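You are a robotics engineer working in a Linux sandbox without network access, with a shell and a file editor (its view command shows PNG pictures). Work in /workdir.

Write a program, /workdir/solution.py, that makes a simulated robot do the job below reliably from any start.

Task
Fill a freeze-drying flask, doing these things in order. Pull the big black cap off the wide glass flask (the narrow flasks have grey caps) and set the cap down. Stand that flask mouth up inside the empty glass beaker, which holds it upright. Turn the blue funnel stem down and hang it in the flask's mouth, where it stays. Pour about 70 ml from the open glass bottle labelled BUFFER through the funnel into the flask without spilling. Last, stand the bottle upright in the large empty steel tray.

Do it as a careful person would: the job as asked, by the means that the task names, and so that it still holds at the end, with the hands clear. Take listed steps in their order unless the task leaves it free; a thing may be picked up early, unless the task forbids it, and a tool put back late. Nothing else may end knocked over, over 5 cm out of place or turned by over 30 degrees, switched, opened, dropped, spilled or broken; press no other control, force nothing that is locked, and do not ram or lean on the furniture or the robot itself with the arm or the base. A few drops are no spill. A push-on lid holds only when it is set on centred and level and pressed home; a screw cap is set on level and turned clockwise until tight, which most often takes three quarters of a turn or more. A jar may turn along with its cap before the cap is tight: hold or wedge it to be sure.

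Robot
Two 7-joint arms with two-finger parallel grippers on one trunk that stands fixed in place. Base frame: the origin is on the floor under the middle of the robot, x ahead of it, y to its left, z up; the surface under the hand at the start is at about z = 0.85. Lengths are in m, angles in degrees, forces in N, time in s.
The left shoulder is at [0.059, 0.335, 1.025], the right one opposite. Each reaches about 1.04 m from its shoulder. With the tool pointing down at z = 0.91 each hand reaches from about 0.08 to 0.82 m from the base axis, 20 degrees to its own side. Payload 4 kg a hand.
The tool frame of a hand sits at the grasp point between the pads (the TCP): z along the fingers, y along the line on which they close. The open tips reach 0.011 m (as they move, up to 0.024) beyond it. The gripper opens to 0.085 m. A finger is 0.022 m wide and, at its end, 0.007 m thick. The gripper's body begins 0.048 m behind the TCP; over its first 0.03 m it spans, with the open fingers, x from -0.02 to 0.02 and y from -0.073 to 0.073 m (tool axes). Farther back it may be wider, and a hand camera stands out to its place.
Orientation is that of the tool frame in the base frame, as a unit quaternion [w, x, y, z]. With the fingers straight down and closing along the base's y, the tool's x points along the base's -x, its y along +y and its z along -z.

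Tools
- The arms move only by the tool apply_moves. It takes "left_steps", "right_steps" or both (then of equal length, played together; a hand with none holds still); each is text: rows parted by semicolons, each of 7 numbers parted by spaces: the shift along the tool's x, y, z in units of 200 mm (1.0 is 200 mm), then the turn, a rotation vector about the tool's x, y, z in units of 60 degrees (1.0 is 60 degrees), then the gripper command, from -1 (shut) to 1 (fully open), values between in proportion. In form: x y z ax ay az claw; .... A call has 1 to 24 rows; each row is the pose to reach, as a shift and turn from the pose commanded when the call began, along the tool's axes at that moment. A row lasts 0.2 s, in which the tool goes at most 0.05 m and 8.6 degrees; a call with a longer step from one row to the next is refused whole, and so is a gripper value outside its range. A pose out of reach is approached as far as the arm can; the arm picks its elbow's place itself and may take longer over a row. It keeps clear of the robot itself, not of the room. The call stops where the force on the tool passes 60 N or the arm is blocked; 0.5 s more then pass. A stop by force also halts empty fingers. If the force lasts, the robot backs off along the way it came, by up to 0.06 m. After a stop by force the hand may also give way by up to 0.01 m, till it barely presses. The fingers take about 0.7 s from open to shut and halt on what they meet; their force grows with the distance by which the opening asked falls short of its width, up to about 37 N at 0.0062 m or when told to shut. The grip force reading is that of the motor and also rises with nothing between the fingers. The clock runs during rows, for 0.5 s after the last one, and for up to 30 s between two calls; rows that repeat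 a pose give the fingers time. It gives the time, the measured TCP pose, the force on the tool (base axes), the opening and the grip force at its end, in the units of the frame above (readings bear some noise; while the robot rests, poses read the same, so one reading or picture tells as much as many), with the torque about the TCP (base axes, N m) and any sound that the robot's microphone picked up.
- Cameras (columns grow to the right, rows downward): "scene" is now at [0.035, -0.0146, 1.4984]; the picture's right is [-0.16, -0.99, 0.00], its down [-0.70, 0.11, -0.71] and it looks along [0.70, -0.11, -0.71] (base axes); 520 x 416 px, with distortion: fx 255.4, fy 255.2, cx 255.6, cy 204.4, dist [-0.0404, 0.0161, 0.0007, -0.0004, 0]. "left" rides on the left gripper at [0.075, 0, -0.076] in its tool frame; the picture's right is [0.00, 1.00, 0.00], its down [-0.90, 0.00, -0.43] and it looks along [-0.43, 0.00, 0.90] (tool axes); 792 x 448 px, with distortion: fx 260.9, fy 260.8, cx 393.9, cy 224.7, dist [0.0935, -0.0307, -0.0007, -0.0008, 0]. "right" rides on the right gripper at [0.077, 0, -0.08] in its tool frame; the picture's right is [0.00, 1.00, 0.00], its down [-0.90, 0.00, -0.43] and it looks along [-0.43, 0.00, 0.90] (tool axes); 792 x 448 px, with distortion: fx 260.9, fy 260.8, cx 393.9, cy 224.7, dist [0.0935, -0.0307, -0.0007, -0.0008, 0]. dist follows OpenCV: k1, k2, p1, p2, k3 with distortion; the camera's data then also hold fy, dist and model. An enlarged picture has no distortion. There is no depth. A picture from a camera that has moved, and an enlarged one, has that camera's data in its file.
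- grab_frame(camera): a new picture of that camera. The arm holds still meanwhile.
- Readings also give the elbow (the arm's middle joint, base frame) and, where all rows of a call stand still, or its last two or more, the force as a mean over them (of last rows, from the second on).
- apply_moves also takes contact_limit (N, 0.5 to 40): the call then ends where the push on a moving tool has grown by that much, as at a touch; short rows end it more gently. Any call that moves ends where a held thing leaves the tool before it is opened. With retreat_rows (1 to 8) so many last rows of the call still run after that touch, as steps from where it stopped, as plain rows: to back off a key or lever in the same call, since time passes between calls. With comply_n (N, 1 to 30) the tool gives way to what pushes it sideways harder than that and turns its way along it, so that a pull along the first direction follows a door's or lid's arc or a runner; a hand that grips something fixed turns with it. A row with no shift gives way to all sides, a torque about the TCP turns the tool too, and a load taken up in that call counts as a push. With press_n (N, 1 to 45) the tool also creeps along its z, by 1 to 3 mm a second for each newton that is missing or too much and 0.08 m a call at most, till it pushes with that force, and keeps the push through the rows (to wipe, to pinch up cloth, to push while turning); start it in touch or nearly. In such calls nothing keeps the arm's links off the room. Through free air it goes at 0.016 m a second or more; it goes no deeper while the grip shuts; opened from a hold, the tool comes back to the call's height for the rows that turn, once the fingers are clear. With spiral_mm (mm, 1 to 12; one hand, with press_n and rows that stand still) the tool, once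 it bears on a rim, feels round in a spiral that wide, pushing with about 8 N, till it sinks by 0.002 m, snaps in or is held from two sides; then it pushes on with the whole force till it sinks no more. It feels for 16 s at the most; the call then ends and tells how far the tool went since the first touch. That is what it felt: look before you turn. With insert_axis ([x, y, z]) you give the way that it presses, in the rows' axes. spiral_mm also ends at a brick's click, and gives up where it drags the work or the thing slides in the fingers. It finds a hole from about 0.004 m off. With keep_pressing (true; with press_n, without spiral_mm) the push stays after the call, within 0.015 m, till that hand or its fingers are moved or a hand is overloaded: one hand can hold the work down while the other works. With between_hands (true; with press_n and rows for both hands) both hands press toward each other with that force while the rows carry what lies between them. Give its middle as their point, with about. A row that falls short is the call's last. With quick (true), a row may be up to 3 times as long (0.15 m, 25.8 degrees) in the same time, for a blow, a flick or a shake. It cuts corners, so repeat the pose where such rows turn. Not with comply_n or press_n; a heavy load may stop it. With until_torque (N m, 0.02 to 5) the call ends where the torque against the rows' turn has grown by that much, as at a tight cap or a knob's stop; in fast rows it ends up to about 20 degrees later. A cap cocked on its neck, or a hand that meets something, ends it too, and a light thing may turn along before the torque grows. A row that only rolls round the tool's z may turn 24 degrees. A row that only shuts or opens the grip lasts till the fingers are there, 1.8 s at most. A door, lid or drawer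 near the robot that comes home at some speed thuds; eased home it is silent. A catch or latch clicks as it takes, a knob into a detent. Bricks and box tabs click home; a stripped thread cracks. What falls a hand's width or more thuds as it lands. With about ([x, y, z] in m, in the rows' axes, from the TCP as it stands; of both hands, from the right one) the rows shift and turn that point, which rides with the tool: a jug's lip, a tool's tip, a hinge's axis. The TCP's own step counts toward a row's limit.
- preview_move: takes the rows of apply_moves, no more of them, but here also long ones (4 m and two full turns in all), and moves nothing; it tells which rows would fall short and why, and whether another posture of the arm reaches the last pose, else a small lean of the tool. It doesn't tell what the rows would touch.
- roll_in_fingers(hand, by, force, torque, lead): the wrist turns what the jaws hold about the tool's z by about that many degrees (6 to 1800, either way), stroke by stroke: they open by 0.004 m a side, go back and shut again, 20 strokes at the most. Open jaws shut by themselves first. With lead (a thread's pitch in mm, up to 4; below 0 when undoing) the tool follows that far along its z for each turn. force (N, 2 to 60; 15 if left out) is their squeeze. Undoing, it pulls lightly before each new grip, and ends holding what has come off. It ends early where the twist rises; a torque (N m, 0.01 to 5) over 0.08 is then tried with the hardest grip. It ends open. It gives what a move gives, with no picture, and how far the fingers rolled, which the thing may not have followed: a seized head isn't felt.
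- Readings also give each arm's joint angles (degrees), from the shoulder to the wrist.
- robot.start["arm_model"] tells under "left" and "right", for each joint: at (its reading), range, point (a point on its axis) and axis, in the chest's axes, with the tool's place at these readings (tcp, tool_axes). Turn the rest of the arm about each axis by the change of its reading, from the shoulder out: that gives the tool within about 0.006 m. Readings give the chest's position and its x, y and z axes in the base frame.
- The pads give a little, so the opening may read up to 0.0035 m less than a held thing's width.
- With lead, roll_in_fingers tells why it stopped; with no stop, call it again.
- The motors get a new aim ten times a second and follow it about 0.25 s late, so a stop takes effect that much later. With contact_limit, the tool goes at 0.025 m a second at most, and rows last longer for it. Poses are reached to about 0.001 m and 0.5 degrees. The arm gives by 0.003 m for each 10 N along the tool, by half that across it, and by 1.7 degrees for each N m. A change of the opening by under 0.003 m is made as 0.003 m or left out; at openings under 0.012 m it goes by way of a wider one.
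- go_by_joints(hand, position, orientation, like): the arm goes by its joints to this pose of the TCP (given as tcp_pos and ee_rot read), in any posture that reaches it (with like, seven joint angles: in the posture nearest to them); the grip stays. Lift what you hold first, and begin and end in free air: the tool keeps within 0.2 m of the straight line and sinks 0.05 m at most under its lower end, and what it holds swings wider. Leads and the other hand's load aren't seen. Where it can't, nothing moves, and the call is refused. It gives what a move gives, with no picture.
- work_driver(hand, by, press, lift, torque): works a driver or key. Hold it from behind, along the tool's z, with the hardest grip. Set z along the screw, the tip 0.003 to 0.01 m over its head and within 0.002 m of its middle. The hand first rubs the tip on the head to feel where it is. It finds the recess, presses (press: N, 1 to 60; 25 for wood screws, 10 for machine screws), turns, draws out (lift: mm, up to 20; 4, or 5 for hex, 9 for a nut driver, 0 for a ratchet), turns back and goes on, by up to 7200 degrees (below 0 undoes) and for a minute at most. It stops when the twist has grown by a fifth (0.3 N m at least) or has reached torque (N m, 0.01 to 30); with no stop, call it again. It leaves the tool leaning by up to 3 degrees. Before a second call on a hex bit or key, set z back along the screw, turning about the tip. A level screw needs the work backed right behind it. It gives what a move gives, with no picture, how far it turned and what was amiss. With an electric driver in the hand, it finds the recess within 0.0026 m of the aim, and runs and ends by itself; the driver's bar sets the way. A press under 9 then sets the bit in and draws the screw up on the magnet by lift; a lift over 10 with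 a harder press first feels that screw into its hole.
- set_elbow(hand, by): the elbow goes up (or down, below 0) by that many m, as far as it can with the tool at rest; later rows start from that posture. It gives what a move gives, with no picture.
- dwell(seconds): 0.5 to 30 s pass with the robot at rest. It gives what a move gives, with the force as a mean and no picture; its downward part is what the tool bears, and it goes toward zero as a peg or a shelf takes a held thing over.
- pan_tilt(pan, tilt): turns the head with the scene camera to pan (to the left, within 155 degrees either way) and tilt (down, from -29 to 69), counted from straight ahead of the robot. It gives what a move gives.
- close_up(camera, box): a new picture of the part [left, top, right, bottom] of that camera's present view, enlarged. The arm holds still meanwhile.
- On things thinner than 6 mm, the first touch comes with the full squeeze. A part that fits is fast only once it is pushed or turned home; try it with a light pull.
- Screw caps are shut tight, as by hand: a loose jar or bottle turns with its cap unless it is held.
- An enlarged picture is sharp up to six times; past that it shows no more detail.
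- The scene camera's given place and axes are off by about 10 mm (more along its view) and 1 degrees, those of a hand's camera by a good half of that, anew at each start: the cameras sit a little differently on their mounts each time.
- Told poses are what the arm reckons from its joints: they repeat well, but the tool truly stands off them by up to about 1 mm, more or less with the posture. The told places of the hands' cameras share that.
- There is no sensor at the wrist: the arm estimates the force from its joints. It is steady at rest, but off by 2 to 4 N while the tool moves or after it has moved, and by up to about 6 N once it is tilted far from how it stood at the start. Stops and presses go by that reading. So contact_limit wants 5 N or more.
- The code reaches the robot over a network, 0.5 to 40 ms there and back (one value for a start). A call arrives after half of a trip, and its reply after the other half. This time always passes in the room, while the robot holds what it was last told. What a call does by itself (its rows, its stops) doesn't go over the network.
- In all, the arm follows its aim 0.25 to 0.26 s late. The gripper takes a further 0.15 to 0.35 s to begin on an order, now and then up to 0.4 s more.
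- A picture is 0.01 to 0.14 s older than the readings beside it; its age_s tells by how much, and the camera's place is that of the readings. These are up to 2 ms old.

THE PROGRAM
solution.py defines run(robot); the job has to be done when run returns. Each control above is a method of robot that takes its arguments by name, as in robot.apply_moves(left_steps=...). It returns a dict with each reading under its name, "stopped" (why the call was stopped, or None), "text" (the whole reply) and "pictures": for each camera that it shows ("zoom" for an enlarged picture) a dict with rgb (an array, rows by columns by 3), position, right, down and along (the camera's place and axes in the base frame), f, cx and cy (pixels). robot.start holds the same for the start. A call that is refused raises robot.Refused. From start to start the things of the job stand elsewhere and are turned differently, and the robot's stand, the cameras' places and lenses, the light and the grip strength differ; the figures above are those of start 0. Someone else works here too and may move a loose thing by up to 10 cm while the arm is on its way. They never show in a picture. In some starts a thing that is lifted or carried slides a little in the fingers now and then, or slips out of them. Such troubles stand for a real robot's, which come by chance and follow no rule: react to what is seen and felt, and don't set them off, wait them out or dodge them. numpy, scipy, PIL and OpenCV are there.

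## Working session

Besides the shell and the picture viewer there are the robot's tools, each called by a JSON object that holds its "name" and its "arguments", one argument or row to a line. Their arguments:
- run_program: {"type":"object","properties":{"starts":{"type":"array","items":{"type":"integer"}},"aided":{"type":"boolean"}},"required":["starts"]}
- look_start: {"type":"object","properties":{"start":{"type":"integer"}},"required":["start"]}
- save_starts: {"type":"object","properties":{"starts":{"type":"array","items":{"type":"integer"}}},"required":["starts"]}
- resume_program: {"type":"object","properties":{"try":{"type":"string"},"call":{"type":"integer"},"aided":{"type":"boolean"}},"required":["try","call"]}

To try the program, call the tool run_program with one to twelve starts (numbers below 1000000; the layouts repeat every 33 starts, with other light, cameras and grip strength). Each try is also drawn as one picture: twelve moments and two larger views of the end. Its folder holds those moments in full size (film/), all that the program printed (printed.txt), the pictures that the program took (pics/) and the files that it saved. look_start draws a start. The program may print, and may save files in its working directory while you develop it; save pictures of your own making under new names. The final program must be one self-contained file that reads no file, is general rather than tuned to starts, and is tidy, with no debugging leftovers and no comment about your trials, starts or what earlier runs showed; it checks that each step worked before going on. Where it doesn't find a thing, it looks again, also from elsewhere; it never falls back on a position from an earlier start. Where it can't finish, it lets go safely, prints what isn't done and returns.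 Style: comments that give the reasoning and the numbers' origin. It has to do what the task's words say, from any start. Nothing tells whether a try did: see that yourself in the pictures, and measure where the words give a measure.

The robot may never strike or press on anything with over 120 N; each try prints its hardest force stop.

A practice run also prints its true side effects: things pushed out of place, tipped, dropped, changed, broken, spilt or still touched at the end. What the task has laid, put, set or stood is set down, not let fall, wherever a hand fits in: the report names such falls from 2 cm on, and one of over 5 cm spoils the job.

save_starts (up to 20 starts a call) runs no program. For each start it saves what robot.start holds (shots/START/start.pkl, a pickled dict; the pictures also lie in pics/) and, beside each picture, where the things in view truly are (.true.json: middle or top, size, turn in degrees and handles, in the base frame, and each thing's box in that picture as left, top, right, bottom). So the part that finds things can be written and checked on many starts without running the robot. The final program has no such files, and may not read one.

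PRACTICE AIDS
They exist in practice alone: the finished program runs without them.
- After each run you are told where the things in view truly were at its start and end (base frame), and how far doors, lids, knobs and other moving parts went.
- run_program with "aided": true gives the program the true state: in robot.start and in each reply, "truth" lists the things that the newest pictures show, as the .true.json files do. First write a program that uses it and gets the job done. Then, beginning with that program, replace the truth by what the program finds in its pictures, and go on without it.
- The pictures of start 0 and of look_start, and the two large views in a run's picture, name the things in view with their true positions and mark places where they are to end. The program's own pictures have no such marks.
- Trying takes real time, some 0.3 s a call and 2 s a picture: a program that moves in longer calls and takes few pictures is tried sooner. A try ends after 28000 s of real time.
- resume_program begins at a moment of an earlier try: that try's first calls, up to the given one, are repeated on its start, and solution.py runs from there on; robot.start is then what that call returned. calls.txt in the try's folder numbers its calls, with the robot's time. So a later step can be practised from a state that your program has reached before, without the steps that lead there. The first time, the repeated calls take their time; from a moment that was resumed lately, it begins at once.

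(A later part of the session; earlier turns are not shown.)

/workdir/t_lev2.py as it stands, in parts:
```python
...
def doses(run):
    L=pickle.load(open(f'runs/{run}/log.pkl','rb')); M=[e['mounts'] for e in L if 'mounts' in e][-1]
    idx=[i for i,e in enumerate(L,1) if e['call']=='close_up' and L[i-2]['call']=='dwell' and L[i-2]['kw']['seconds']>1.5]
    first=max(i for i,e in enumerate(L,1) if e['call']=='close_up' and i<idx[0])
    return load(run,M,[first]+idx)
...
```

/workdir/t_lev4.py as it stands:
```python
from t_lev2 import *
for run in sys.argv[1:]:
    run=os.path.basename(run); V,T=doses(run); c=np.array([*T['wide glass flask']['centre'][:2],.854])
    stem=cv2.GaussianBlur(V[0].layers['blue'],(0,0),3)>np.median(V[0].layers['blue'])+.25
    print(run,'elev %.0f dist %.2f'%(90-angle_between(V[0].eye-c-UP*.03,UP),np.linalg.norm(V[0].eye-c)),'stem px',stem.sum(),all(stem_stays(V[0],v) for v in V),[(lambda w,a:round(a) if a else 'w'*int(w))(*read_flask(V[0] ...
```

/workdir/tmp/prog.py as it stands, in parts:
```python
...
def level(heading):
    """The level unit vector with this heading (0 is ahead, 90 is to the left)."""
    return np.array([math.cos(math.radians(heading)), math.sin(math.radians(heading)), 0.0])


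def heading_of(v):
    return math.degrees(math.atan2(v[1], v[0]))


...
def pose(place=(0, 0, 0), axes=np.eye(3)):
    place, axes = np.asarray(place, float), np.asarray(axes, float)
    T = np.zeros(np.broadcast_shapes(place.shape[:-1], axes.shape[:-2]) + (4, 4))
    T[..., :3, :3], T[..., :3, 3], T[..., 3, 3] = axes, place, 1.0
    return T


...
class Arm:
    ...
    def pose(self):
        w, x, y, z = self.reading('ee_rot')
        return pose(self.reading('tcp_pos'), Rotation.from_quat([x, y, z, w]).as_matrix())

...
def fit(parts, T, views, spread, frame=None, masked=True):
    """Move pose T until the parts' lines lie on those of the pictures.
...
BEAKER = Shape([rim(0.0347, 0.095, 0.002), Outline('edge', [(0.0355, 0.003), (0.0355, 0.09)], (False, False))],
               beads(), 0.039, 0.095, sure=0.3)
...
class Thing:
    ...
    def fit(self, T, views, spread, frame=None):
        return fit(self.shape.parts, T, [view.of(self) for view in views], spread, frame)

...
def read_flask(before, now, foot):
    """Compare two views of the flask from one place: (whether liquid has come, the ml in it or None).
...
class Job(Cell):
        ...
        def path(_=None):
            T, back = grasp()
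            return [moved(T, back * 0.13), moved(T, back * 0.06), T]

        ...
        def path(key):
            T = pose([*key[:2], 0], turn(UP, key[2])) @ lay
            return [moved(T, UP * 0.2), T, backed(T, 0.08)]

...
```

{"name": "run_program", "arguments": {
  "starts": [3,5],
  "aided": true
}}

```text
start 3: the program ran to its end; ended at 797 s after 307 calls; force stops 0; side effects: none; picture: runs/017_start3/film.png
truly, at the start (base frame, m): wide glass flask middle [0.76, 0.07, 0.885], turned -116.0 degrees; lab beaker middle [0.475, -0.058, 0.897], turned -77.0 degrees; funnel middle [0.429, 0.162, 0.912], turned 170.0 degrees; lab bottle middle [0.533, -0.246, 0.918], turned 91.0 degrees; steel instrument tray top [0.378, -0.264, 0.851], turned 64.0 degrees; steel instrument tray middle [0.378, -0.264, 0.861], turned 64.0 degrees
truly, at the end (base frame, m): wide glass flask middle [0.474, -0.06, 0.914], turned 95.0 degrees; lab beaker middle [0.474, -0.059, 0.897], turned -77.0 degrees; funnel middle [0.48, -0.055, 0.965], turned 40.0 degrees; lab bottle middle [0.475, -0.455, 0.918], turned 59.0 degrees; steel instrument tray top [0.378, -0.264, 0.851], turned 64.0 degrees
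truly, parts that move: valve knob turns from 0 (shut) to 180 (open) degrees: -0 at the start, -0 to -0 on the way, -0 at the end; front carton flap turns from 0 (shut) to 180 (open) degrees: 104 at the start, 104 to 104 on the way, 104 at the end; back carton flap turns from 0 (shut) to 180 (open) degrees: 104 at the start, 104 to 104 on the way, 104 at the end; freeze dryer door turns from 0 (shut) to 115 (open) degrees: 0 at the start, 0 to 0 on the way, 0 at the end; valve knob turns from 0 (shut) to 180 (open) degrees: -0 at the start, -0 to -0 on the way, -0 at the end; valve knob turns from 0 (shut) to 180 (open) degrees: 0 at the start, 0 to 0 on the way, 0 at the end; cool key slides from 0 (shut) to 2 (open) mm: -0 at the start, -0 to -0 on the way, -0 at the end; freeze dryer power switch turns from 11 (shut) to -11 (open) degrees: 11 at the start, 11 to 11 on the way, 11 at the end
60.0: 64.0: 68.0: 72.0: 76.0: 80.0: 84.0: 88.0: 92.0:26 95.0:54 98.0:71 101.0:80 104.0:90 107.0:94 110.0:99 113.0:100 116.0:102 119.0:99 122.0:100 125.0:100 128.0:99 Trouble: the bottle gave only about 99 ml.
128.0: Trouble: the bottle gave only about 99 ml.
128.0: Trouble: the bottle gave only about 99 ml.
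  [272 gauge right False]  [277 gauge right False]  [282 gauge right False]  [287 gauge right False]  [292 gauge right False]  [297 gauge right False]Trouble: the bottle could not be brought over the funnel.
  [303 set_down right False]  [305 put_away right None]Not done: pouring 70 ml; standing the bottle in the tray
real 861 cpu 144 calls 307 refused 0

start 5: the program ran to its end; ended at 840 s after 339 calls; force stops 0; side effects: none; picture: runs/017_start5/film.png
truly, at the start (base frame, m): wide glass flask middle [0.76, 0.07, 0.885], turned -116.0 degrees; lab beaker middle [0.387, 0.0, 0.897], turned -39.0 degrees; funnel middle [0.52, 0.252, 0.912], turned -67.0 degrees; lab bottle middle [0.711, -0.381, 0.918], turned -159.0 degrees; steel instrument tray top [0.381, -0.327, 0.851], turned 115.0 degrees; steel instrument tray middle [0.381, -0.327, 0.861], turned 115.0 degrees; cap middle [0.63, -0.37, 0.863], turned -90.0 degrees; long-port rubber valve middle [0.713, 0.174, 0.869], turned -170.0 degrees; white tabbed stopper middle [0.718, 0.281, 0.865], turned 115.0 degrees; white tabbed stopper middle [0.713, 0.302, 0.862], turned -10.0 degrees; valve knob middle [0.734, 0.132, 0.869], turned to -0.0 degrees (shut 0.0, open 180.0); white tabbed stopper middle [0.706, 0.327, 0.863], turned 53.0 degrees; white tabbed stopper middle [0.738, 0.285, 0.863], turned 72.0 degrees; white tabbed stopper middle [0.726, 0.32, 0.863], turned -11.0 degrees; white tabbed stopper middle [0.734, 0.304, 0.863], turned -8.0 degrees; small zip bag middle [0.741, 0.299, 0.86]
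truly, at the end (base frame, m): wide glass flask middle [0.386, -0.007, 0.914], turned 97.0 degrees; lab beaker middle [0.385, -0.005, 0.897], turned -39.0 degrees; funnel middle [0.395, -0.002, 0.966], turned 23.0 degrees; lab bottle middle [0.481, -0.155, 0.918], turned -8.0 degrees; steel instrument tray top [0.381, -0.327, 0.851], turned 115.0 degrees; steel instrument tray middle [0.381, -0.327, 0.861], turned 115.0 degrees
truly, parts that move: valve knob turns from 0 (shut) to 180 (open) degrees: -0 at the start, -0 to -0 on the way, -0 at the end; front carton flap turns from 0 (shut) to 180 (open) degrees: 104 at the start, 104 to 104 on the way, 104 at the end; back carton flap turns from 0 (shut) to 180 (open) degrees: 104 at the start, 104 to 104 on the way, 104 at the end; freeze dryer door turns from 0 (shut) to 115 (open) degrees: 0 at the start, 0 to 0 on the way, 0 at the end; valve knob turns from 0 (shut) to 180 (open) degrees: -0 at the start, -0 to -0 on the way, -0 at the end; valve knob turns from 0 (shut) to 180 (open) degrees: 0 at the start, 0 to 0 on the way, 0 at the end; cool key slides from 0 (shut) to 2 (open) mm: -0 at the start, -0 to -0 on the way, -0 at the end; freeze dryer power switch turns from 11 (shut) to -11 (open) degrees: 11 at the start, 11 to 11 on the way, 11 at the end
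  [56 gauge right False]  [136 confirm beaker False]  [185 hunt bottle None]  [185 confirm bottle False]60.0: 64.0: 68.0: 72.0: 76.0: 80.0: 84.0: 88.0:32 91.0:58 94.0:78 97.0:95 100.0:107 103.0:113 106.0:117 109.0:121 112.0:122 115.0:123 118.0:125 121.0:125 124.0:126 127.0:125 Trouble: the bottle gave only about 125 ml.
127.0:w Trouble: the bottle gave only about 140 ml.
127.0:w Trouble: the bottle gave only about 154 ml.
127.0:w Trouble: the bottle gave only about 169 ml.
  [333 put_away right None]Not done: pouring 70 ml; standing the bottle in the tray
real 832 cpu 118 calls 335 refused 4
```

```bash
cd /workdir; python hold.py runs/017* | grep -v tray; python show.py 017_start5 50 60; python show.py 017_start5 128 215 -o | cut -c1-150; python t_lev4.py 017_start3 017_start5 | cut -c1-220
```

```text
017_start3
   43-44 sk cap slid l[-5. -1.  4.] g0.058>0.058 tilt44
   90-91 beaker slid r[ 5.  1. -7.] g0.0508>0.0508 tilt0
   247-248 bottle slid r[6. 0. 5.] g0.0676>0.0676 tilt33
   263-264 bottle slid r[ 5. -0.  1.] g0.0676>0.0676 tilt121
   298-299 bottle slid r[-5.  0.  3.] g0.0676>0.0676 tilt28
   300-301 bottle slid r[-5. -0.  2.] g0.0676>0.0676 tilt6
   303-304 bottle LEFT HAND [ 481. -449.  921.]>[ 475. -455.  918.] tilt0
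017_start5
   91-92 beaker slid r[ 6.  0. -8.] g0.0511>0.0511 tilt0
50 apply r t141 [ 0.479 -0.078  1.221] g0.0605 F [ 0  1 -1]  
   f94 CAPPED_FLASK fit<fits<gauge [51, 52] s [0.39 0.43] c [1.2 0.1] d [-0.4  5.2  1.4] 3.6° err [-1.3 -0.6 -3. ]
   f131 CAPPED_FLASK fit<fits<gauge [51, 52] s [0.49 0.4 ] c [1.1 0.1] d [ 0.2 -0.6  2.3] 17.4° err [-0.7 -4.9 -4.2]
   f132 CAPPED_FLASK fit<fits<gauge [51, 52] s [0.49 0.39] c [1.1 0.1] d [0.2 0.7 0.2] 0.4° err [-0.7 -5.1 -4.2]
53 apply r t151 [ 0.48  -0.018  1.206] g0.0601 F [ 1  2 -1]  
54 apply r t153 [ 0.48  -0.018  1.206] g0.0351 F [ 4  2 -1]  
55 apply r t155 [ 0.48  -0.043  1.233] g0.0351 F [-1  2 -4]  pop
   f170 FLASK fit<fits<gauge [56] s [0.52 0.48] c [1.  0.1] d [ 0.2 -0.9  2. ] 0.7° err [-1.5 -1.5 -0.6]
   f171 CAP fit<fits<gauge [56] s [0.69] c [0.3] d [-0.9 -2.2  1.5] 1.1° err [-0.7 -1.3 -0.9]
   f209 CAP fit<fits<gauge [56] s [0.68] c [0.3] d [-0.9 -2.1  1.5] 1.1° err [-0.7 -1.3 -0.9]
57 apply r t159 [ 0.48  -0.078  1.269] g0.0351 F [ 0  2 -2]  
58 go_by r t163 [ 0.569 -0.011  1.247] g0.0351 F [-1  1 -3]  
59 go_by r t165 [ 0.648 -0.054  1.08 ] g0.0351 F [-1  2 -3]  
   f247 BEAKER fit<settle<confirm [60] s [0.52 0.82] c [0.7 0.5] d [ 1.1 -1.3 -0.3] 0.0° err [ 2.1 -1.3 -1.2]
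   f248 FUNNEL fit<settle<confirm [60] s [0.59] c [1.] d [ 1.2  1.  -0.6] 0.0° err [-2.7 10.2  1.7]
   f249 BOTTLE fit<settle<confirm [60] s [0. 0.] c [0. 0.] d [0. 0. 0.] 0.0° err [ 1.7  0.1 -0.1]
   f308 CAP fit<settle<confirm [135, 136] s [0.69] c [1.] d [-0.6 -2.3 -0.2] 0.0° err [-0.  -2.  -1.7]
   f309 BOTTLE fit<settle<confirm [135, 136] s [0.15 0.51] c [1. 1.] d [-2.1 -3.1  0.2] 0.0° err [-0.4 -2.9  0. ]
   f310 BOTTLE fit<settle<find [135, 136] s [0.15 0.51] c [1. 1.] d [-2.1 -3.1  0.2] 0.0° err [-0.4 -2.9  0. ]
   f314 BOTTLE fit<settle<<genexp [135, 136] s [0.48 0.13] c [0.8 0.5] d [-1.5 -0.5 -0.2] 0.0° err [ -1.8 123.6  -0.2]
   f315 BEAKER fit<settle<find [135, 136] s [0.61 0.48] c [1.4 1. ] d [ 3.9  2.3 -0.1] 0.0° err [ 2.4 -2.3 -2.6]
   f316 BEAKER fit<settle<<genexp [135, 136] s [0.63 0.28] c [1.5 1. ] d [ 0.6 -0.1 -1. ] 0.0° err [ 1.1 -0.7 -0.5]
   f320 CAP fit<settle<confirm [141, 142] s [0.67] c [1.] d [-1.7 -1.1 -0.5] 0.0° err [-1.2 -0.7 -2. ]
   f321 BOTTLE fit<settle<confirm [141, 142] s [0.44 0.06] c [0.6 0.6] d [ 0.4  3.8 -0.2] 0.0° err [ -1.4 127.4  -0.4]
   f322 BEAKER fit<settle<find [141, 142] s [0.7 0.5] c [1.4 1. ] d [-0.2  0.4 -0.7] 0.0° err [ 2.2 -1.8 -3.3]
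   f327 BEAKER fit<settle<find [141, 142] s [0.6  0.56] c [1.4 1. ] d [ 0.4 -0.4 -0.3] 0.0° err [ 2.6 -2.3 -3.6]
   f328 BEAKER fit<settle<<genexp [141, 142] s [0.43 0.38] c [1.5 1. ] d [-0.9 -1.9 -0.1] 0.0° err [-0.7 -1.7  0.4]
   f332 FLASK see_fla<g<<lambda [141, 142] s [0.72] c [2.] d [-1.6 -0.1  2.3] 0.0° err [ 0.  -0.4 -2.3]
   f333 FUNNEL fit<fits<gauge [141, 142] s [0.59] c [1.4] d [-1.9 -1.  -1.1] 0.7° err [-9.7 -3.9 -2. ]
   f334 CAP fit<settle<confirm [144, 145] s [0.66] c [1.] d [-2.2 -1.3 -0.2] 0.0° err [-1.6 -0.9 -1.7]
   f335 BOTTLE fit<settle<confirm [144, 145] s [0.   0.04] c [0.  0.4] d [ 0.8  1.2 -0. ] 0.0° err [ -1.  124.8  -0.2]
   f336 BEAKER fit<settle<find [144, 145] s [0.51 0.55] c [1.4 2. ] d [ 0.7 -0.3 -0.4] 0.0° err [ 3.3 -2.6 -4. ]
   f337 BEAKER fit<settle<<genexp [144, 145] s [0.52 0.36] c [1.4 2. ] d [ 0.7  0.1 -1. ] 0.0° err [ 1.3 -0.2 -0.5]
   f341 BEAKER fit<settle<find [144, 145] s [0.47 0.57] c [1.4 2. ] d [ 0.6 -0.6 -0.9] 0.0° err [ 3.9 -3.2 -4.9]
   f346 FLASK see_fla<g<<lambda [144, 145] s [0.51] c [1.8] d [-1.   2.6  0.8] 0.0° err [ 1.9  1.4 -5.1]
   f347 FUNNEL fit<fits<gauge [144, 145] s [0.57] c [1.3] d [-0.4 -0.1  0.7] 0.2° err [-9.1 -3.7 -1.6]
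   f348 BEAKER fit<settle<still_t [148] s [0.74 0.59] c [0.7 1. ] d [ 0.5 -0.1 -0.6] 0.0° err [ 4.5 -3.3 -5.5]
   f349 FUNNEL fit<see_fun<g [151, 152] s [0.57] c [1.5] d [-1.9 -1.5 -1.4] 0.9° err [-8.7 -4.1 -2.2]
   f350 CAP fit<settle<confirm [156] s [0.67] c [1.] d [ 0.3  1.2 -0.3] 0.0° err [ 0.9  1.6 -1.8]
   f351 BEAKER fit<settle<confirm [156] s [0.   0.59] c [0.  0.4] d [-1.1 -0.5  0. ] 0.0° err [ 2.8 -3.7 -4.9]
   f352 BOTTLE fit<settle<find [156] s [0.03 0.11] c [1. 1.] d [0.7 1.9 0.1] 0.0° err [ -1.1 125.5  -0.1]
   f353 BOTTLE fit<settle<<genexp [156] s [0.38 0.17] c [1. 1.] d [ 1.1 -1.5 -0.3] 0.0° err [137.3 310.1  -0.3]
   f357 BOTTLE fit<settle<find [158, 160] s [0.11 0.07] c [2. 2.] d [-0.9  1.3 -0.1] 0.0° err [136.4 311.4  -0.4]
   f358 BOTTLE fit<settle<<genexp [158, 160] s [0.24 0.15] c [2. 2.] d [-1.  -0.5 -0.3] 0.0° err [114.3 399.6  -0.3]
   f362 BOTTLE fit<settle<find [165, 168] s [0.03 0.08] c [2. 2.] d [ 1.3 -2.   0.2] 0.0° err [138.6 308.2  -0.1]
   f363 BOTTLE fit<settle<<genexp [165, 168] s [0.26 0.17] c [2. 2.] d [ 0.6 -0.5  0. ] 0.0° err [167.8 441.7   0. ]
   f367 CAP fit<settle<confirm [189] s [0.] c [0.] d [0. 0. 0.] 0.0° err [ 0.6  0.4 -1.5]
   f368 BEAKER fit<settle<confirm [189] s [0. 0.] c [0. 0.] d [0. 0. 0.] 0.0° err [ 3.9 -3.2 -4.9]
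   f369 BOTTLE fit<settle<find [189] s [0.75 0.38] c [1. 1.] d [-1.   0.7  0.4] 0.0° err [0.2 1.1 0.4]
   f370 BOTTLE fit<settle<<genexp [189] s [0.75 0.39] c [1. 1.] d [-1.  -1.6  0.4] 0.0° err [0.3 0.7 0.4]
   f374 CAP fit<settle<confirm [191] s [0.] c [0.] d [0. 0. 0.] 0.0° err [ 0.6  0.4 -1.5]
   f375 BEAKER fit<settle<confirm [191] s [0. 0.] c [0. 0.] d [0. 0. 0.] 0.0° err [ 3.9 -3.2 -4.9]
   f376 BOTTLE fit<settle<find [191] s [0.61 0.39] c [1. 1.] d [ 0.3 -0.2 -0.2] 0.0° err [0.5 0.8 0.2]
   f377 BOTTLE fit<settle<<genexp [191] s [0.62 0.39] c [1. 1.] d [-1.7 -2.6 -0. ] 0.0° err [ 0.5  0.4 -0. ]
   f381 BOTTLE fit<fits<gauge [195] s [0.55 0.28] c [1.  0.7] d [ 0.9 -0.  -1.2] 0.6° err [ 0.9 -0.2 -1.4]
   f382 BOTTLE fit<fits<gauge [197] s [0.51 0.31] c [1.  0.7] d [0.4 0.6 0.3] 0.6° err [ 1.1  0.3 -0.7]
   f383 CAP fit<settle<confirm [201, 202] s [0.59] c [1.7] d [-3.6 -2.2  0.3] 0.0° err [-3.  -1.8 -1.2]
   f384 BEAKER fit<settle<find [201, 202] s [0.38 0.48] c [0.6 1. ] d [-5.7 -5.5  0.6] 0.0° err [-1.8 -8.7 -4.2]
   f385 BEAKER fit<settle<<genexp [201, 202] s [0.42 0.45] c [0.7 1. ] d [-1.7 -2.1 -0.6] 0.0° err [-1.8 -3.3 -0.1]
   f389 FUNNEL fit<see_fun<g [201, 202] s [0.54] c [1.3] d [-1.6 -2.2  1.5] 1.5° err [-10.3  -6.3  -0.7]
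   f390 BOTTLE fit<fits<gauge [201, 202] s [0.65 0.28] c [1.  0.8] d [ 0.8  0.1 -0.1] 0.6° err [ 1.6  0.5 -0.7]
   f391 CAP fit<settle<confirm [204, 205] s [0.72] c [1.] d [-2.6 -4.1 -0.7] 0.0° err [-2.1 -3.7 -2.2]
   f392 BEAKER fit<settle<find [204, 205] s [0.27 0.51] c [0.9 1. ] d [-0.2 -1.1  0.1] 0.0° err [-1.9 -9.8 -4.2]
   f393 BEAKER fit<settle<<genexp [204, 205] s [0.29 0.51] c [1. 1.] d [-1.8 -2.6 -0.8] 0.0° err [-1.6 -5.3 -0.3]
   f397 FUNNEL fit<see_fun<g [204, 205] s [0.42] c [1.2] d [-1.1 -0.  -0.4] 1.0° err [-11.4  -6.4  -1.1]
   f398 BOTTLE fit<fits<gauge [204, 205] s [0.55 0.33] c [1.  0.7] d [0.6 1.  0.2] 0.2° err [ 1.1  1.  -1. ]
017_start3 elev 26 dist 0.39 stem px 9435 True ['', '', '', '', '', '', '', '', 28, 55, 73, 81, 91, 96, 100, 100, 103, 99, 101, 100, 100, 100, 100] wet ref ['', 55, 71, 81, 91, 95, 100, 100, 103, 100, 100, 100, 100, 100,
017_start5 elev 25 dist 0.39 stem px 8342 True ['', '', '', '', '', '', '', 'w', 45, 65, 83, 94, 100, 104, 109, 109, 112, 113, 113, 113, 113, 115, 114, 113] wet ref ['', 66, 83, 94, 100, 104, 108, 109, 111, 112, 113, 113
```

```bash
cd /workdir && python show.py 017_start3 243 306 | grep -v "CAP \|BEAKER\|FUNNEL" | cut -c1-130 | head -70
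```

```text
243 apply r t541 [ 0.509 -0.121  1.122] g0.0676 F [ 0  0 -5]  
244 apply r t542 [ 0.508 -0.119  1.125] g0.0676 F [ 0  1 -4]  
245 dwell r t551 [ 0.508 -0.119  1.125] g0.0676 F [ 0  1 -5]  
247 apply r t553 [ 0.512 -0.126  1.119] g0.0676 F [ 0  1 -6]  
248 apply r t558 [ 0.544 -0.169  1.069] g0.0676 F [-2  2 -1]  
249 apply r t560 [ 0.548 -0.176  1.082] g0.0676 F [-1  2 -3]  
250 go_by l t566 [0.3  0.56 1.22] g0.0501 F [ 2  1 -1]  
251 go_by r t570 [ 0.548 -0.176  1.082] g0.0676 F [-2  0 -2]  
252 go_by l t578 [0.415 0.162 1.059] g0.0501 F [2 1 0]  
   f163 BOTTLE fit<fits<gauge [253, 254] s [0.45 0.5 ] c [1.  0.7] d [1.9 4.1 3.9] 4.2° err [-0.3  0.8  0.4]
255 apply r t582 [ 0.529 -0.152  1.066] g0.0676 F [ 0  1 -1]  
   f171 BOTTLE fit<fits<gauge [256, 257] s [0.51 0.28] c [1.  0.6] d [ 0.9  1.2 -1. ] 0.1° err [ 1.8  2.1 -1.6]
259 apply r t589 [ 0.52  -0.144  1.095] g0.0676 F [ 0  2 -5]  
260 apply r t592 [ 0.509 -0.126  1.127] g0.0676 F [-1  0 -3]  
261 apply r t593 [ 0.505 -0.122  1.131] g0.0676 F [ 0  1 -5]  
262 dwell r t602 [ 0.505 -0.123  1.131] g0.0676 F [ 0  2 -5]  
264 apply r t604 [ 0.511 -0.13   1.123] g0.0676 F [ 0  3 -4]  
265 apply r t609 [ 0.543 -0.176  1.067] g0.0676 F [-2  1 -3]  
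266 apply r t611 [ 0.547 -0.181  1.077] g0.0676 F [ 0  2 -1]  
267 go_by l t617 [0.3  0.56 1.22] g0.0501 F [2 1 0]  
268 go_by r t621 [ 0.499 -0.208  1.23 ] g0.0676 F [-2  0 -2]  
269 go_by r t624 [ 0.512 -0.195  1.077] g0.0676 F [ 0  2 -2]  
270 go_by l t634 [0.414 0.162 1.059] g0.0501 F [ 2  2 -2]  
   f179 BOTTLE fit<fits<gauge [271, 272] s [0.16 0.49] c [2.  1.3] d [-0.8 -1.3  3.6] 5.1° err [-1.6 -0.4 -0.8]
   f217 BOTTLE fit<fits<gauge [271, 272] s [0.16 0.47] c [2.  1.3] d [-1.5 -2.   4. ] 4.9° err [-2.2 -1.1 -0.5]
273 go_by l t650 [0.3  0.56 1.22] g0.0501 F [2 0 0]  
274 go_by r t652 [ 0.514 -0.196  1.077] g0.0676 F [-1  1 -2]  
275 go_by l t661 [0.415 0.163 1.059] g0.0501 F [ 1  2 -1]  
   f262 BOTTLE fit<fits<gauge [276, 277] s [0.18 0.48] c [2.  1.2] d [-1.7 -2.1  3.8] 5.1° err [-2.4 -1.1 -0. ]
   f300 BOTTLE fit<fits<gauge [276, 277] s [0.18 0.52] c [2.  1.2] d [-1.1 -1.7  3.6] 5.1° err [-1.9 -0.6 -0.3]
278 go_by l t674 [0.3  0.56 1.22] g0.0501 F [1 0 0]  
279 go_by r t677 [ 0.514 -0.196  1.077] g0.0676 F [0 1 0]  
280 go_by l t686 [0.415 0.163 1.059] g0.0501 F [ 2  0 -1]  
   f345 BOTTLE fit<fits<gauge [281, 282] s [0.11 0.54] c [2.  1.3] d [ 0.3 -0.1  5.5] 2.4° err [-0.4  0.9  1. ]
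   f347 BOTTLE fit<fits<gauge [281, 282] s [0.15 0.65] c [1.  0.2] d [-4.6 -3.9 -0.6] 4.2° err [-32.8 -30.7 -21.6]
   f383 BOTTLE fit<fits<gauge [281, 282] s [0.16 0.53] c [2.  1.3] d [-0.2 -1.5  4.9] 2.9° err [-0.8 -0.5  0.4]
283 go_by l t699 [0.299 0.56  1.22 ] g0.0501 F [ 1 -1  0]  
284 go_by r t702 [ 0.513 -0.196  1.077] g0.0676 F [-1  1  0]  
285 go_by l t710 [0.414 0.162 1.059] g0.0501 F [ 2  1 -1]  
   f428 BOTTLE fit<fits<gauge [286, 287] s [0.17 0.52] c [2.  1.3] d [-0.1 -1.6  5. ] 2.9° err [-0.6 -0.5  0.4]
   f466 BOTTLE fit<fits<gauge [286, 287] s [0.17 0.52] c [2.  1.3] d [-0.  -1.5  5. ] 2.9° err [-0.5 -0.4  0.4]
288 go_by l t723 [0.3   0.56  1.219] g0.0501 F [ 1 -1 -1]  
289 go_by r t726 [ 0.513 -0.197  1.078] g0.0676 F [-2  1 -2]  
290 go_by l t734 [0.415 0.162 1.059] g0.0501 F [ 1  0 -2]  
   f511 BOTTLE fit<fits<gauge [291, 292] s [0.19 0.55] c [2.  1.3] d [ 0.9 -0.3  4.5] 2.4° err [ 0.6 -0.1  0.1]
   f537 BOTTLE fit<fits<gauge [291, 292] s [0.27 0.32] c [1.7 1. ] d [-5.7 -6.7 -1. ] 4.9° err [ -0.2  -0.8 -25. ]
293 go_by l t746 [0.3  0.56 1.22] g0.0501 F [ 2 -1  0]  
294 go_by r t749 [ 0.513 -0.197  1.077] g0.0676 F [-1  3 -1]  
295 go_by l t757 [0.415 0.163 1.059] g0.0501 F [ 2  2 -1]  
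   f594 BOTTLE fit<fits<gauge [296, 297] s [0.12 0.5 ] c [2.  1.2] d [-0.1 -1.8  1.5] 5.0° err [-1.1 -1.7 -2.6]
   f632 BOTTLE fit<fits<gauge [296, 297] s [0.15 0.54] c [2.  1.2] d [-0.8 -2.   4.3] 4.3° err [-1.8 -1.9  0.2]
   f646 BOTTLE fit<fits<gauge [296, 297] s [0.18 0.45] c [2.  1.2] d [-5.9 -7.3 -2.8] 7.7° err [0.3 0.1 2.2]
298 go_by l t772 [0.3  0.56 1.22] g0.0501 F [1 0 0]  
299 go_by r t776 [ 0.556 -0.19   1.137] g0.0676 F [-2  2 -2]  
300 go_by r t779 [ 0.471 -0.461  1.101] g0.0676 F [-1  2 -2]  
301 apply r t787 [ 0.47  -0.46   0.913] g0.0676 F [0 2 0]  
302 apply r t788 [ 0.47  -0.461  0.913] g0.0676 F [0 2 1] stopped in row 2 (right hand): the force 
303 dwell r t789 [ 0.47  -0.461  0.913] g0.0676 F [0 2 1]  
304 apply r t791 [ 0.47  -0.461  0.913] g0.0848 F [-1  2  0]  
305 apply r t792 [ 0.417 -0.512  0.944] g0.0848 F [0 2 1]  
306 apply r t794 [ 0.417 -0.512  1.05 ] g0.0848 F [-2  3  2]  
```

```bash
cd /workdir && S=330 python show.py 017_start3 -f 179 163 141 155 | head; python show.py 017_start3 150 175 -o | grep BOTTLE | cut -c1-130
```

```text
   f117 BOTTLE fit<settle<find [151] s [0.67 0.45] c [1. 1.] d [-0.6 -0.9 -0.5] 0.0° err [-0.5 -1.7 -0.1]
   f118 BOTTLE fit<settle<<genexp [151] s [0.67 0.45] c [1. 1.] d [-0.7  0.9 -0.1] 0.0° err [-0.6 -2.  -0.1]
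   f122 BOTTLE fit<fits<gauge [155] s [0.65 0.4 ] c [1.  0.7] d [ 1.2  1.6 -0.1] 1.0° err [ 1.4 -0.2  0. ]
   f123 BOTTLE fit<fits<gauge [157] s [0.66 0.6 ] c [1.  0.7] d [-0.8 -0.8  0.1] 0.4° err [-0.4 -1.1 -0.1]
   f131 BOTTLE fit<fits<gauge [160, 161] s [0.6  0.54] c [1.  0.9] d [ 2.1  2.2 -0.5] 1.5° err [ 2.1  1.5 -0.4]
   f139 BOTTLE fit<fits<gauge [163, 164] s [0.57 0.33] c [1.  0.8] d [-1.2 -0.8  0.4] 1.4° err [1.4 0.5 0.7]
```

View /workdir/tmp/s.png

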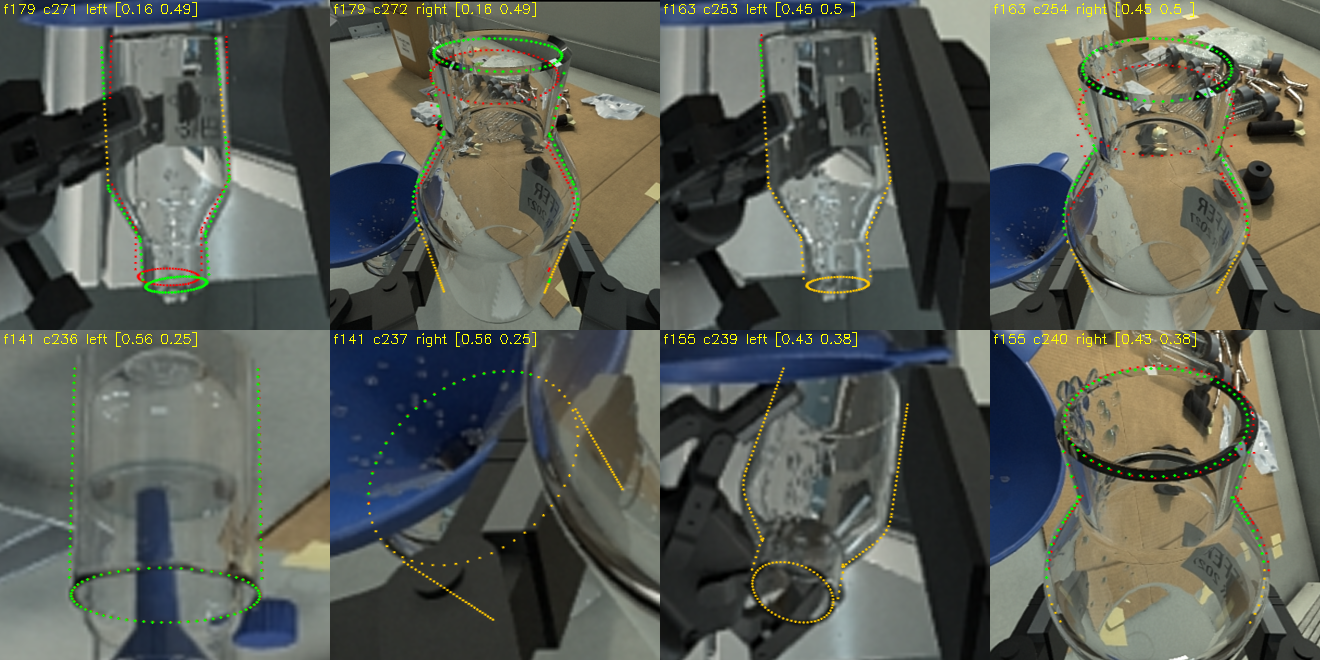

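```bash
cd /workdir && cat > t_lev5.py <<'E'
from t_lev2 import *
for run in sys.argv[1:]:
    run=os.path.basename(run); V,T=doses(run); T=V[0].truth; c=np.array([*T['wide glass flask']['centre'][:2],.854]); b=np.array([*T['lab beaker']['centre'][:2],.85])
    m=fit(BEAKER.parts,pose(b),V[:1],[.004,.004,0,0,0,0]); d=m.pose[:3,3]-b; f=heading_of(V[0].eye-c)
    k=21 if '017' in run else len(V)-1
    print(run,m.scores.round(2),m.cover.round(2),'toward eye %.1f aside %.1f'%(d@level(f)*1e3,d@level(f+90)*1e3),'flask off',((c-b)@level(f)*1e3).round(1),'plain %.1f rel %.1f'%(read_flask(V[0],V[k],c)[1],read_flask(V[0],V[k],c+d)[1]))
E
python t_lev5.py 017_start3 017_start5 015_start3 015_start4 015_start5
```

```text
017_start3 [0.37 0.32] [0.53 1.  ] toward eye -2.5 aside -0.4 flask off -1.0 plain 100.3 rel 97.4
017_start5 [0.4  0.29] [0.33 1.  ] toward eye -2.5 aside -1.8 flask off -2.0 plain 112.7 rel 110.9
015_start3 [0.24 0.3 ] [0.53 1.  ] toward eye -1.3 aside -2.2 flask off -1.9 plain 67.0 rel 65.2
015_start4 [0.43 0.33] [0.47 1.  ] toward eye -2.3 aside -1.6 flask off 1.4 plain 112.5 rel 110.1
015_start5 [0.32 0.29] [0.52 1.  ] toward eye -3.5 aside -0.3 flask off -2.0 plain 103.1 rel 98.9
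```

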